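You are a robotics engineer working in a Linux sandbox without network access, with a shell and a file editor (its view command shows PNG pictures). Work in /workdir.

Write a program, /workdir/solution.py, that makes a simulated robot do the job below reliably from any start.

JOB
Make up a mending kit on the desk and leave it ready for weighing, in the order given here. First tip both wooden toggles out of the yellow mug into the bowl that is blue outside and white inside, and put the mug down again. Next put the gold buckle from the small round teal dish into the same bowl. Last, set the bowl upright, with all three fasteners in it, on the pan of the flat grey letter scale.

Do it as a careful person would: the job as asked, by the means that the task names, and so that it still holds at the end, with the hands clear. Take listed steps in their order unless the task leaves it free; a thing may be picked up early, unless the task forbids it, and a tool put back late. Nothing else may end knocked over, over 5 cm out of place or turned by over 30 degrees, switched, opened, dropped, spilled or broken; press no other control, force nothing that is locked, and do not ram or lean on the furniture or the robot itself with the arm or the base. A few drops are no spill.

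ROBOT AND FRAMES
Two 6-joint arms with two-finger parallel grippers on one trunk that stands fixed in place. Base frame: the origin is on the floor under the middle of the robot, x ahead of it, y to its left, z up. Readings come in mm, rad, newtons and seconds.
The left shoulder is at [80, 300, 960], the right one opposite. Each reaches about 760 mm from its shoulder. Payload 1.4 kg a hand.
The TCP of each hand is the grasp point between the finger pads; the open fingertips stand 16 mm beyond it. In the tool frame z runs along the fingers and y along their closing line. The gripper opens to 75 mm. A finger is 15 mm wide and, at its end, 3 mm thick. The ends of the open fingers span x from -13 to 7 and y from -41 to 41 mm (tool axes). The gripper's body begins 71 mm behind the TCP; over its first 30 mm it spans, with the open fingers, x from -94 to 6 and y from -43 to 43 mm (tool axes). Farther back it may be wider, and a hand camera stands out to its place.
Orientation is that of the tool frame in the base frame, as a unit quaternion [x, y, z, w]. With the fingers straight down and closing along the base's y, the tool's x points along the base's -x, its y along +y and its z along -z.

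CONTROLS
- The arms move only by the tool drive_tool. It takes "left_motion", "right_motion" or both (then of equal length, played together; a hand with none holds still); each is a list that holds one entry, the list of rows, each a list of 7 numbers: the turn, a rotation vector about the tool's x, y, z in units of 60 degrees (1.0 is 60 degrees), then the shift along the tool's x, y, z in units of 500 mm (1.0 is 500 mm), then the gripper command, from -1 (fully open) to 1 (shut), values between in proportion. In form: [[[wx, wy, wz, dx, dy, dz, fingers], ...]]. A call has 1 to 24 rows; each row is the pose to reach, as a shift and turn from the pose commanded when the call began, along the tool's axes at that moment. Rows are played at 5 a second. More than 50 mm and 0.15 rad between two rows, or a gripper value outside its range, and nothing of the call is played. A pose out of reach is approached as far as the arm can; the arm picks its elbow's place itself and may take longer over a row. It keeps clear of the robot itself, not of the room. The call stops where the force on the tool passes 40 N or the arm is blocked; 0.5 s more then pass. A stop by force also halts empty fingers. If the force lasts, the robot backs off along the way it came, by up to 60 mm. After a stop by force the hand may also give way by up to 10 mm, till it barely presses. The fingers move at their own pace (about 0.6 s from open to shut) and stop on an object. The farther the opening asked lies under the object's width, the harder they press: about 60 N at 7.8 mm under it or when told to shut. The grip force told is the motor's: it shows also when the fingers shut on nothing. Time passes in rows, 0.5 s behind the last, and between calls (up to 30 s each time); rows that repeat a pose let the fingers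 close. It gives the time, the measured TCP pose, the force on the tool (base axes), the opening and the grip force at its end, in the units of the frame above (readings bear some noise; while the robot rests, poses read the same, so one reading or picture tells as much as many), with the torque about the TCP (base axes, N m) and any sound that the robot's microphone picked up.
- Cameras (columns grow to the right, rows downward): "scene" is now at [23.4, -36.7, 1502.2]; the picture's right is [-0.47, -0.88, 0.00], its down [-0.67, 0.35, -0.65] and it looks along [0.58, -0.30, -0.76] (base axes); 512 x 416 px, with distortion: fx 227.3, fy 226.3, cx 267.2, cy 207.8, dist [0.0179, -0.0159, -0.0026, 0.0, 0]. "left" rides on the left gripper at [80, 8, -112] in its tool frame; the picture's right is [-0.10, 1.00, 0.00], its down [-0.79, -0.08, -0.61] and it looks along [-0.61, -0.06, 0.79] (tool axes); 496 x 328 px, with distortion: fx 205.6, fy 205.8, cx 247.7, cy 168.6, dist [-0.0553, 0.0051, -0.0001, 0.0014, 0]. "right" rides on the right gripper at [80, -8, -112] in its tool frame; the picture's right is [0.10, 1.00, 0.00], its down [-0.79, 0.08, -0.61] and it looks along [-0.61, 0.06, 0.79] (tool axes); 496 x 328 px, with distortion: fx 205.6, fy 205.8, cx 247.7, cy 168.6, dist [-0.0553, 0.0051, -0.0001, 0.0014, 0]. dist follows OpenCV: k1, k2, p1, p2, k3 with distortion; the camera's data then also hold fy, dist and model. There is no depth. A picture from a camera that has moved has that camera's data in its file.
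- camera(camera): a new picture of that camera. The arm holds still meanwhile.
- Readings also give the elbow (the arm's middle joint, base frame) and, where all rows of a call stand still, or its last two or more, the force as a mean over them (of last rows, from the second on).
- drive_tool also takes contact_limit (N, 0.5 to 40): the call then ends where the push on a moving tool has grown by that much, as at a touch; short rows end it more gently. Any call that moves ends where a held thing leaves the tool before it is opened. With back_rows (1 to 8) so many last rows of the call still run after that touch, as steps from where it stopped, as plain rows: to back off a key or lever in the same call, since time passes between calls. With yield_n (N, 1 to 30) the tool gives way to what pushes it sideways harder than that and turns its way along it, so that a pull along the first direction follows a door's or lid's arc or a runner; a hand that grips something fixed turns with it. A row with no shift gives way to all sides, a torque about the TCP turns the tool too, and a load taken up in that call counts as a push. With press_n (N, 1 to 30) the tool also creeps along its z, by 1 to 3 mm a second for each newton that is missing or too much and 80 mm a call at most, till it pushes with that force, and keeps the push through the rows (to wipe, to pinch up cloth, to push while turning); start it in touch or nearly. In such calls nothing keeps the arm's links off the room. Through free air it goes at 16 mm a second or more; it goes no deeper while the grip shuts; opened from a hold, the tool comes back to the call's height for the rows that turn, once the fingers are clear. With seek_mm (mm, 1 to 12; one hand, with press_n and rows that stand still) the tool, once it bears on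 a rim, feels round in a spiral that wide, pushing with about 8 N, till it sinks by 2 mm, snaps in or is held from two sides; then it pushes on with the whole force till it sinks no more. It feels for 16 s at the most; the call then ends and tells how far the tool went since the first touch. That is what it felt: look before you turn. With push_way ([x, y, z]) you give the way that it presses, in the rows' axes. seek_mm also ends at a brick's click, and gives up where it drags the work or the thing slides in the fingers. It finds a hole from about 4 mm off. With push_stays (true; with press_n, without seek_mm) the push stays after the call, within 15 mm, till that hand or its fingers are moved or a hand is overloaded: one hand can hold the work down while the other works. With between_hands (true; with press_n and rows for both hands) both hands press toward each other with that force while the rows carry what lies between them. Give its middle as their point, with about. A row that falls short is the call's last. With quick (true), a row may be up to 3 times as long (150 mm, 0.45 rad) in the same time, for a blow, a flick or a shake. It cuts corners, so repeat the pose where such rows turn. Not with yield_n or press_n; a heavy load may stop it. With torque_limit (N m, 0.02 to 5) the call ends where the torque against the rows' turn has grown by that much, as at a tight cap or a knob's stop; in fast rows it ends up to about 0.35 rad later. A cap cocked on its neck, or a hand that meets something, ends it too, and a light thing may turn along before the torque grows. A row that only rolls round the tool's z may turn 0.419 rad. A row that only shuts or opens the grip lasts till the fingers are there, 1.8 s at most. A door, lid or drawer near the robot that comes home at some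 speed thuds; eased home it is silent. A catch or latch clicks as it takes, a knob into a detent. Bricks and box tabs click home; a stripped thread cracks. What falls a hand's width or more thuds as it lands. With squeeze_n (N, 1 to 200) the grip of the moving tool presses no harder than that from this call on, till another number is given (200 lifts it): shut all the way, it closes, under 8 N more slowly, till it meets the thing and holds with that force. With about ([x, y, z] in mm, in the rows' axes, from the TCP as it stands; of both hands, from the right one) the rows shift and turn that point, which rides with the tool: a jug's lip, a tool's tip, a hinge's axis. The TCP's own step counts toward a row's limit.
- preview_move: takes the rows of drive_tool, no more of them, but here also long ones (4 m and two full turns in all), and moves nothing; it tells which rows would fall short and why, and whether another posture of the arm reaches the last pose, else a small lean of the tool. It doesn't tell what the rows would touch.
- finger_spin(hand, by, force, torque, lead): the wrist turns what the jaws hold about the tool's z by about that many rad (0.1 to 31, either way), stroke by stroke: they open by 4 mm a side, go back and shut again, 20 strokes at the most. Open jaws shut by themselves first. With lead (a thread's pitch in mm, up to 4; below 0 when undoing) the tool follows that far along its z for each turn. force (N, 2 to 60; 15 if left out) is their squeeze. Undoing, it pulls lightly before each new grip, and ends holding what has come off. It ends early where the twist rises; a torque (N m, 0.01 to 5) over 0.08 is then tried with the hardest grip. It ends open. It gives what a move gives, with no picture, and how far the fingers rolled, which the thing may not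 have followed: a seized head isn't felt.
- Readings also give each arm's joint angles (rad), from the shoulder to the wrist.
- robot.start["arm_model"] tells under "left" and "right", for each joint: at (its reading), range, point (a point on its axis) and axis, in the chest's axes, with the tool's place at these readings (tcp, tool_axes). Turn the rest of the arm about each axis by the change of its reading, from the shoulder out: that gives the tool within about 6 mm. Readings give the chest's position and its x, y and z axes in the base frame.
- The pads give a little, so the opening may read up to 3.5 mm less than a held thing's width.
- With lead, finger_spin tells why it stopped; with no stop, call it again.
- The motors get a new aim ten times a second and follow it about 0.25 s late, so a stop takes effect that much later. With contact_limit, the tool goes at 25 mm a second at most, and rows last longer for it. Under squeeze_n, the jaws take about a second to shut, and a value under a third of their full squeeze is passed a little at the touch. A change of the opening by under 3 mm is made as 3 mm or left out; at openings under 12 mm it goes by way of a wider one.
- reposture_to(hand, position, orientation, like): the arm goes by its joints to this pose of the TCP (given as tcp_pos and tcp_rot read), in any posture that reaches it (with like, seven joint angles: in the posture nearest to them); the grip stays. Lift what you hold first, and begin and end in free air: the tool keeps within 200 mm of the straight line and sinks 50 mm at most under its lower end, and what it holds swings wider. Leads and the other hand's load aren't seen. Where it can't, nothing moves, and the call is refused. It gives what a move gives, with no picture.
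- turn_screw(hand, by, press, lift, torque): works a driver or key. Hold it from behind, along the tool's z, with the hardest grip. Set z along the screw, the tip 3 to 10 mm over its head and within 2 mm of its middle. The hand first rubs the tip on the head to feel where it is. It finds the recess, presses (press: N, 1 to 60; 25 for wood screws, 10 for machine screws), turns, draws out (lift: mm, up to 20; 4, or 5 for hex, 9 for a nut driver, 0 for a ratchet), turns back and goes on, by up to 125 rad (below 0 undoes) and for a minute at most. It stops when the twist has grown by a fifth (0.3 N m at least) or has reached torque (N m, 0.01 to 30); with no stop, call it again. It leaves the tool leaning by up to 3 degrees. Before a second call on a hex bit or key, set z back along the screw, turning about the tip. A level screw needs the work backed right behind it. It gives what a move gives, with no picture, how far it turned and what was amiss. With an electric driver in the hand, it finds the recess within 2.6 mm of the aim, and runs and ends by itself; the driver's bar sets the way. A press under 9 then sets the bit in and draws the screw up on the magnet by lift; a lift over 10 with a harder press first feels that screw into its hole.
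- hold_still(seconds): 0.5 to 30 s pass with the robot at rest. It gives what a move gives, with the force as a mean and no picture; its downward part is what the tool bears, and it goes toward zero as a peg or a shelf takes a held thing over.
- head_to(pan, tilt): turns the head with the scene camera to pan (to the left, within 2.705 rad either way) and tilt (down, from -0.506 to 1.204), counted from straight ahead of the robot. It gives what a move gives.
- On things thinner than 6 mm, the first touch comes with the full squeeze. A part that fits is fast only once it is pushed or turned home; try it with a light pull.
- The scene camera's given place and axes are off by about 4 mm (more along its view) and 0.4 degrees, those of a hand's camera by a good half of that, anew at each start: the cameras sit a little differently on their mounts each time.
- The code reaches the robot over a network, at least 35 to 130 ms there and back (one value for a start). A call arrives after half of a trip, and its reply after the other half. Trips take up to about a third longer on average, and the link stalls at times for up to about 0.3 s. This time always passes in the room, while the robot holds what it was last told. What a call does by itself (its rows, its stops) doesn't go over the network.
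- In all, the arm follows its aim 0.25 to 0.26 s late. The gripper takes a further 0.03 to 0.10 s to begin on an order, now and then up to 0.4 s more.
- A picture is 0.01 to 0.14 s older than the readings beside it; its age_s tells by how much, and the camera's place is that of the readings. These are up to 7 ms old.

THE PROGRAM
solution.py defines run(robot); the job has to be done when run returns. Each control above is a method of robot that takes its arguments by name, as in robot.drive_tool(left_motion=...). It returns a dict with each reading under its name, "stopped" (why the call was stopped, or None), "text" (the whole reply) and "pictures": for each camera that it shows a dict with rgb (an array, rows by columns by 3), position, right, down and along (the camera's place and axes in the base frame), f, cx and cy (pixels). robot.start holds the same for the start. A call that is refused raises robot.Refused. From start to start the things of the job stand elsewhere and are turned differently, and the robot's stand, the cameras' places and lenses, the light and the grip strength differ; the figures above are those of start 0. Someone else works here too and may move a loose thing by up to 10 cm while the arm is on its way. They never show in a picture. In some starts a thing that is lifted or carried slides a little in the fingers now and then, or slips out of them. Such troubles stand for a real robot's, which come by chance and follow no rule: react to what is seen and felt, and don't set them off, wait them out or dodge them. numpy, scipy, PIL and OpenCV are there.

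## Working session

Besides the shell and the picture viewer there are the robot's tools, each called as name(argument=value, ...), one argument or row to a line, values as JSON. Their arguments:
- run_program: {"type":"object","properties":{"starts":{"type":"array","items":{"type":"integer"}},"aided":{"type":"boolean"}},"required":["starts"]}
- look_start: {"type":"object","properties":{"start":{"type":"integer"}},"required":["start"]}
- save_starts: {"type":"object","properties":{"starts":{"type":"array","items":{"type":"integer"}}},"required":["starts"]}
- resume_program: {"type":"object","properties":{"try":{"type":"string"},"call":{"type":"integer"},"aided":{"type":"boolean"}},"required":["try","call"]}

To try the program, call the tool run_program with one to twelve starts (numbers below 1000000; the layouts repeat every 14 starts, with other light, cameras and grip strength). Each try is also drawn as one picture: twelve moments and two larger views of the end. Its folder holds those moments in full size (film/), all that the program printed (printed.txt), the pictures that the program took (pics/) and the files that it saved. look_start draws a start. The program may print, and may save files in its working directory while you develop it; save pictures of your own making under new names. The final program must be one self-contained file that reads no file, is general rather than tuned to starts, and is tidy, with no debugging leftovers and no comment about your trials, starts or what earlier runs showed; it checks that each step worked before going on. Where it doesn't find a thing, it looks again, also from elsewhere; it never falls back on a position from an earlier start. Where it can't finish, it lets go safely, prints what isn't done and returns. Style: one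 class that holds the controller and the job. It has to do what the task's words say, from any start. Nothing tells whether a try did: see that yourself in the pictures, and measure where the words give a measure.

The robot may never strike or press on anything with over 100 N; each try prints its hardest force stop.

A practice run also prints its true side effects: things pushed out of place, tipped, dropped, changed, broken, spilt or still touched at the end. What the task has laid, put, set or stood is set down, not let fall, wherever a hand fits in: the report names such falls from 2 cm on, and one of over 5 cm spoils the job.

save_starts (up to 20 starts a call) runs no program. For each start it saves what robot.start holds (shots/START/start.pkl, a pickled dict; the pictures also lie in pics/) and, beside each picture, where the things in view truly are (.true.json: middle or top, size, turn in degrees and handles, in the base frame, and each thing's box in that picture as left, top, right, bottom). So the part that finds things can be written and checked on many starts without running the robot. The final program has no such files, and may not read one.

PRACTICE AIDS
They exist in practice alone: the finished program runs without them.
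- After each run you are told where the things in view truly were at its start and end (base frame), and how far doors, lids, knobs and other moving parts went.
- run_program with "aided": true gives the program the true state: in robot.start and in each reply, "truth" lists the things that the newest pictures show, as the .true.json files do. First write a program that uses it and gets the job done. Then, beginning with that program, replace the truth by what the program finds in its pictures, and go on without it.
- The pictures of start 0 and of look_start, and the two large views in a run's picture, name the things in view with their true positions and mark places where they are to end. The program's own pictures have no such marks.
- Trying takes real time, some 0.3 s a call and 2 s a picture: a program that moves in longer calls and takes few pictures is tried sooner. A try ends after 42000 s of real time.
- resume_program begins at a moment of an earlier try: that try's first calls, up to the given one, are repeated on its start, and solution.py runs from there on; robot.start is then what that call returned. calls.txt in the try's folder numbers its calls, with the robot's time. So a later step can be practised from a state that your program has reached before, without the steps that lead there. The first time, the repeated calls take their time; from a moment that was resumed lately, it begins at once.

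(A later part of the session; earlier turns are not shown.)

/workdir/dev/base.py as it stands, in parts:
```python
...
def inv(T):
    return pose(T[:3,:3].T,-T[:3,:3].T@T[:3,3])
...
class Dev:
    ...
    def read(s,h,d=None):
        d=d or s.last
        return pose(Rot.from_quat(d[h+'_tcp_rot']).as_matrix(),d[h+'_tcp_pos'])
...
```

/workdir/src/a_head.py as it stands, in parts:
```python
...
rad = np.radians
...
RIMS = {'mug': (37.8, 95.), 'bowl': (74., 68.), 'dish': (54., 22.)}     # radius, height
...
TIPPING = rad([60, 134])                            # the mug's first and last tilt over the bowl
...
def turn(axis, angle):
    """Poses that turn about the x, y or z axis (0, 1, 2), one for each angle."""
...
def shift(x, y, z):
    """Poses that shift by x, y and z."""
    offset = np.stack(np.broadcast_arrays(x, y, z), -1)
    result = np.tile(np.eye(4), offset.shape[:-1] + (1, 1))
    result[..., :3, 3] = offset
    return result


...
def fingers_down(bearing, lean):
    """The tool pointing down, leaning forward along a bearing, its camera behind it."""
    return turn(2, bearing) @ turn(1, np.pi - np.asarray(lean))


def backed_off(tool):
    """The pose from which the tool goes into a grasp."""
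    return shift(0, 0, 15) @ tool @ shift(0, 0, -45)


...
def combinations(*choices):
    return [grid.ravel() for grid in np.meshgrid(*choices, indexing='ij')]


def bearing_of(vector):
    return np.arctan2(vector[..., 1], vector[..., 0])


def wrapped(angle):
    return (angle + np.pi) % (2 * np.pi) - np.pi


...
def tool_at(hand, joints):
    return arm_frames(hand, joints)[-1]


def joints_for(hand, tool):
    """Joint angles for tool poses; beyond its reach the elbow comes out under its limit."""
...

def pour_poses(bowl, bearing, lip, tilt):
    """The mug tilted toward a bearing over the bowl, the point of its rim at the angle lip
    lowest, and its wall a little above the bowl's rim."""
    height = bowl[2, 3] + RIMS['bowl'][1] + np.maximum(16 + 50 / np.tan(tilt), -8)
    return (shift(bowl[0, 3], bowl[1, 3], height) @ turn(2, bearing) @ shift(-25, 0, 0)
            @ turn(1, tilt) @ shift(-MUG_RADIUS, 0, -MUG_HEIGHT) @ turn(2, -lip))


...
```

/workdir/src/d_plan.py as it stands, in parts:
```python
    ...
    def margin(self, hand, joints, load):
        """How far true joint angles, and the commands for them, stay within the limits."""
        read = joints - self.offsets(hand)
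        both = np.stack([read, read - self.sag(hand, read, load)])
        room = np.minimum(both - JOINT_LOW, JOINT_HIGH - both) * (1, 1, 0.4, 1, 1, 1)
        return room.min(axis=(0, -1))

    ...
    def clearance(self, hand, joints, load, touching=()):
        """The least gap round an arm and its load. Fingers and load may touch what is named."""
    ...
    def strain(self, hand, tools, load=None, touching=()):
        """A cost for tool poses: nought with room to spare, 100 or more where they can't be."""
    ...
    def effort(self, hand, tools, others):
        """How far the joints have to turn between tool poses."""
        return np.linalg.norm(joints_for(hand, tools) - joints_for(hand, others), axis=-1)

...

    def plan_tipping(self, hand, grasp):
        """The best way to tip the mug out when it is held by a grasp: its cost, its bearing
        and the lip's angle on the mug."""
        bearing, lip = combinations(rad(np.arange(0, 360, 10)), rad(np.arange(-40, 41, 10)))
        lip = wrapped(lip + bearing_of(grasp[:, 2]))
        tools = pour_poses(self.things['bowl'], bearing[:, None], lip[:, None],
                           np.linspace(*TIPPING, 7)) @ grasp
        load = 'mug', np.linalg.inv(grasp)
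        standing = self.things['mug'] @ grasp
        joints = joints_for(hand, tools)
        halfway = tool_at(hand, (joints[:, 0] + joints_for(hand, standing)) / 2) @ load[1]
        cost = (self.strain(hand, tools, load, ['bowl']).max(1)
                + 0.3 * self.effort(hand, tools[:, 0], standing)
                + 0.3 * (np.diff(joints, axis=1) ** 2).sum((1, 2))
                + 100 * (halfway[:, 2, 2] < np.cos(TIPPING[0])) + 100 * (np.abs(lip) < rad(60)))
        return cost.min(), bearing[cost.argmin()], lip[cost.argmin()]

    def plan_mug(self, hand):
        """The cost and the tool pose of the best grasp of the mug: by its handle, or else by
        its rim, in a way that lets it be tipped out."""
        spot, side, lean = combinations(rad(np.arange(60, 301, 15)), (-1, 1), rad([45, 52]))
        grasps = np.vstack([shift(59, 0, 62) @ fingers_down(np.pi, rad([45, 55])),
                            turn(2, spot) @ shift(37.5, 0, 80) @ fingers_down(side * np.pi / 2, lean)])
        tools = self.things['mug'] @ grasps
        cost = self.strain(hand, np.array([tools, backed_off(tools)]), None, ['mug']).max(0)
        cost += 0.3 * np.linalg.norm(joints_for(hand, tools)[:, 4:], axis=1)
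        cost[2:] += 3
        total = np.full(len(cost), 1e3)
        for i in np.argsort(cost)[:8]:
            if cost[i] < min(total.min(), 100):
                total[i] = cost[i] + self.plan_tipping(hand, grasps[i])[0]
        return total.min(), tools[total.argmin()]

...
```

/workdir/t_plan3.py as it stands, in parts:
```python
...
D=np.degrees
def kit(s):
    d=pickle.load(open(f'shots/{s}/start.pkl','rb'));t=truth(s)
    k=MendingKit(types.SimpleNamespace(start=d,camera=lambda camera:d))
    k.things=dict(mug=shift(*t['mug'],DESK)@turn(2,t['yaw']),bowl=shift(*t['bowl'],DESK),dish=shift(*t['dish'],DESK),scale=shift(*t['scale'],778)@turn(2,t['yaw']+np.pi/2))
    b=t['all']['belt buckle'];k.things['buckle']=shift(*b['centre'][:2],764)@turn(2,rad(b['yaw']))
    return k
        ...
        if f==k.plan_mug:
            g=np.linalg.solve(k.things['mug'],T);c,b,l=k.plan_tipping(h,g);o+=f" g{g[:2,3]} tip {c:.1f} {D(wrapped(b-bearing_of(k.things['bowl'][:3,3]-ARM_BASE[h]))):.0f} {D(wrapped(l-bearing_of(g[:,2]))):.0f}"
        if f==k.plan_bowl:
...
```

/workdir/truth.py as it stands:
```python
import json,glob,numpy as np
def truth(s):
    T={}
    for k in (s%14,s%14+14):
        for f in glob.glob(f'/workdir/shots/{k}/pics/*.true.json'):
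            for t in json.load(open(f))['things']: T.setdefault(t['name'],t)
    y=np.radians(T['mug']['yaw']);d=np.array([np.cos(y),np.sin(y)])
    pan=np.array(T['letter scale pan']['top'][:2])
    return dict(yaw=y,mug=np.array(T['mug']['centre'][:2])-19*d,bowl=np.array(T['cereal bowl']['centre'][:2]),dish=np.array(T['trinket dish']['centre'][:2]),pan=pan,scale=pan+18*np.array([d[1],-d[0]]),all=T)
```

```bash
cd /workdir && cat > t_p4.py <<'E'
from t_plan3 import *
k=kit(4);hand='left'
np.set_printoptions(precision=1)
for lean in(45,50,55,60):
  for spot in range(120,241,15):
    for side in(-1,1):
        g=turn(2,rad(spot))@shift(37.5,0,80)@fingers_down(side*np.pi/2,rad(lean));T=k.things['mug']@g
        c=k.strain(hand,np.array([T,backed_off(T)]),None,['mug'])
        if c.max()<100:
            j=joints_for(hand,T);t=k.plan_tipping(hand,g)
            P=pour_poses(k.things['bowl'],t[1],t[2],np.linspace(*TIPPING,7))@g;J=joints_for(hand,P);load='mug',np.linalg.inv(g)
            print(lean,spot,side,c,'gap %.0f'%k.clearance(hand,j,None,['mug']),'tip %.1f'%t[0],D(np.array(t[1:])),D(k.margin(hand,J,load)),k.clearance(hand,J,load,['bowl']).round())
E
python3 t_p4.py
```

```text
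45 150 -1 [0. 0.] gap 38 tip 103.5 [350.  90.] [-21.2 -36.4 -43.5 -50.4 -57.1 -63.9 -71. ] [ 60.  47.  15. -12. -31. -33. -39.]
45 165 -1 [0. 0.] gap 27 tip 103.6 [340.  95.] [-21.  -35.  -42.1 -49.1 -55.9 -62.9 -70.2] [ 60.  52.  25.  -2. -26. -30. -31.]
45 180 -1 [1.3 0. ] gap 9 tip 103.7 [340. 110.] [-21.  -35.  -42.1 -49.1 -55.9 -62.9 -70.2] [ 60.  51.  25.  -2. -26. -30. -31.]
45 195 -1 [1.3 0. ] gap 9 tip 103.7 [ 20. 105.] [  0.8 -20.1 -39.2 -46.6 -53.7 -61.2 -69. ] [ 61.  66.  54.  22.  -6. -25. -36.]
45 210 -1 [1.3 0. ] gap 9 tip 103.7 [ 20. 120.] [  0.8 -20.1 -39.2 -46.6 -53.7 -61.2 -69. ] [ 61.  66.  54.  22.  -6. -25. -36.]
45 225 -1 [1.3 0. ] gap 9 tip 103.6 [10. 95.] [-27.7 -45.1 -51.5 -57.7 -63.7 -69.9 -76.4] [ 60.  54.  49.  20.  -5. -22. -20.]
45 240 -1 [0.5 1.1] gap 21 tip 103.5 [ 20. 110.] [-32.8 -46.4 -52.3 -58.2 -63.9 -69.8 -76.1] [ 60.  59.  49.  20.  -5. -22. -19.]
50 135 -1 [1.6 0.2] gap 36 tip 103.4 [340.  75.] [-21.3 -34.9 -41.7 -48.3 -54.7 -61.3 -68.3] [ 61.  53.  22.  -6. -30. -29. -29.]
50 150 -1 [0. 0.] gap 36 tip 103.6 [340.  90.] [-21.3 -34.9 -41.7 -48.3 -54.7 -61.3 -68.3] [ 60.  52.  22.  -6. -30. -29. -29.]
50 165 -1 [0.1 0. ] gap 20 tip 103.7 [ 0. 85.] [  3.9 -20.3 -36.8 -44.3 -51.4 -58.8 -66.4] [ 60.  66.  50.  17. -10. -23. -29.]
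50 240 -1 [0.7 0.1] gap 13 tip 103.5 [ 20. 110.] [-26.7 -44.5 -50.2 -55.8 -61.3 -67.2 -73.4] [ 60.  61.  55.  26.  -0. -19. -25.]
55 135 -1 [0. 0.] gap 33 tip 103.5 [340.  85.] [-28.2 -36.3 -42.5 -48.6 -54.4 -60.6 -67.2] [ 60.  50.  18.  -9. -33. -30. -34.]
55 150 -1 [0. 0.] gap 33 tip 103.7 [  0. 100.] [  0.5 -22.6 -37.8 -45.  -51.8 -58.8 -66.1] [ 61.  59.  22.  -9. -24. -31. -37.]
55 165 -1 [0.5 0. ] gap 15 tip 103.7 [  0. 105.] [  6.3 -14.9 -35.3 -42.7 -49.7 -56.9 -64.5] [ 61.  66.  36.   2. -18. -27. -34.]
55 240 -1 [1.5 0. ] gap 7 tip 103.6 [ 30. 110.] [-27.6 -44.1 -48.9 -53.9 -59.  -64.5 -70.4] [ 60.  62.  63.  33.   5. -16. -28.]
60 135 -1 [0. 0.] gap 23 tip 103.6 [340.  85.] [-15.7 -33.9 -39.9 -45.9 -51.7 -57.8 -64.3] [ 60.  58.  25.  -3. -28. -32. -35.]
60 150 -1 [0. 0.] gap 28 tip 103.7 [ 10. 100.] [ 19.7   2.3 -19.7 -38.  -45.6 -53.4 -61.5] [ 61.  66.  40.   8.  -8. -30. -35.]
60 165 -1 [0.6 0. ] gap 13 tip 103.7 [ 70. 105.] [23.9 24.8 26.  27.8 27.2 17.7 10.1] [61. 66. 53. 31. 10.  3. -5.]
60 240 -1 [1.9 0. ] gap 5 tip 103.6 [100. 150.] [ 7.9 13.3 18.3 23.4 28.2 22.9 11.5] [61. 66. 75. 56. 24.  5.  0.]
```

```bash
cd /workdir && python3 - <<'E'
p='src/a_head.py';s=open(p).read()
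s=s.replace('''def pour_poses(bowl, bearing, lip, tilt):
    """The mug tilted toward a bearing over the bowl, the point of its rim at the angle lip
    lowest, and its wall a little above the bowl's rim."""
    height = bowl[2, 3] + RIMS['bowl'][1] + np.maximum(16 + 50 / np.tan(tilt), -8)
''','''def tipping_poses(bowl, bearing, lip, least, count):
    """The mug tilting toward a bearing over the bowl. Its lip, at an angle from the handle,
    sinks with its wall just above the bowl's rim, down to a least height over that rim."""
    tilt = np.linspace(*TIPPING, count)
    height = bowl[2, 3] + RIMS['bowl'][1] + np.maximum(16 + 50 / np.tan(tilt), least)
''')
open(p,'w').write(s)
p='src/d_plan.py';s=open(p).read()
a=s.index("    def plan_tipping");b=s.index("    def plan_mug")
s=s[:a]+'''    def plan_tipping(self, hand, grasp):
        """The cost and the figures of the best way to tip the mug out, held by some grasp."""
        bearing, lip, least = combinations(rad(np.arange(0, 360, 10)), rad(np.arange(-30, 31, 15)),
                                           (-8., 8., 24., 40.))
        lip = wrapped(lip + bearing_of(grasp[:, 2]))
        ways = np.stack([bearing, lip, least], 1)
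        tools = tipping_poses(self.things['bowl'], *ways.T[..., None], 7) @ grasp
        load = 'mug', np.linalg.inv(grasp)
        standing = self.things['mug'] @ grasp
        joints = joints_for(hand, tools)
        halfway = tool_at(hand, (joints[:, 0] + joints_for(hand, standing)) / 2) @ load[1]
        cost = (self.strain(hand, tools, load, ['bowl']).max(1) + (least + 8) / 25
                + 0.3 * self.effort(hand, tools[:, 0], standing)
                + 0.3 * (np.diff(joints, axis=1) ** 2).sum((1, 2))
                + 100 * (halfway[:, 2, 2] < np.cos(TIPPING[0])) + 100 * (np.abs(lip) < rad(60)))
        return cost.min(), ways[cost.argmin()]

'''+s[b:]
s=s.replace("rad([45, 52]))","rad([45, 54]))").replace("np.argsort(cost)[:8]","np.argsort(cost)[:12]")
open(p,'w').write(s)
p='t_plan3.py';s=open(p).read()
s=s.replace("c,b,l=k.plan_tipping(h,g)","c,(b,l,z)=k.plan_tipping(h,g)").replace("""bearing_of(g[:,2]))):.0f}\"""","""bearing_of(g[:,2]))):.0f} z{z:.0f}\"""")
open(p,'w').write(s)
E
python3 t_plan3.py | cut -c1-100
```

```text
 0 | mug L1000.0 R1.3 lean55 q[ -7. -41. -37.] g[59.  0.] tip 1.0 98 15 z-8 | buckle L3.5 R2.5 lean0
 1 | mug L1000.0 R1.7 lean55 q[-11. -34. -28.] g[59. -0.] tip 1.5 -97 -15 z-8 | buckle L3.2 R4.8 lea
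 2 | mug L1000.0 R1.5 lean55 q[-15. -32. -26.] g[59. -0.] tip 1.3 -97 -15 z-8 | buckle L2.8 R2.7 lea
 3 | mug L1000.0 R1.9 lean55 q[-32.   9.   6.] g[59. -0.] tip 1.8 -103 -15 z-8 | buckle L2.8 R105.7 
 4 | mug L8.2 R1000.0 lean54 q[10. 28. 23.] g[-32.  19.] tip 5.0 107 0 z40 | buckle L2.8 R206.4 lean
 5 | mug L1000.0 R1.4 lean55 q[ -1. -40. -35.] g[59. -0.] tip 1.2 109 15 z-8 | buckle L3.9 R2.5 lean
 6 | mug L1.8 R2.1 lean55 q[ 16. -42. -39.] g[59. -0.] tip 1.5 103 15 z-8 | buckle L2.5 R105.9 lean5
 7 | mug L1000.0 R1.9 lean55 q[  3. -36. -30.] g[59.  0.] tip 1.6 103 15 z-8 | buckle L2.9 R2.9 lean
 8 | mug L1000.0 R1.8 lean55 q[-12. -34. -28.] g[59. -0.] tip 1.5 96 15 z-8 | buckle L3.5 R2.7 lean1
 9 | mug L1000.0 R1.5 lean55 q[  6. -40. -36.] g[59.  0.] tip 1.2 105 15 z-8 | buckle L3.5 R2.5 lean
10 | mug L9.7 R2.0 lean55 q[-40.  12.   9.] g[59. -0.] tip 1.5 -107 -15 z-8 | buckle L2.6 R105.7 lea
11 | mug L1000.0 R1.3 lean55 q[ -3. -40. -36.] g[59. -0.] tip 1.1 97 15 z-8 | buckle L3.5 R2.5 lean0
12 | mug L1000.0 R2.1 lean55 q[  5. -37. -32.] g[59.  0.] tip 1.8 91 30 z-8 | buckle L3.5 R3.1 lean1
13 | mug L1.5 R3.4 lean55 q[ 15. -44. -42.] g[59.  0.] tip 1.2 96 15 z-8 | buckle L2.5 R106.4 lean0 
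```

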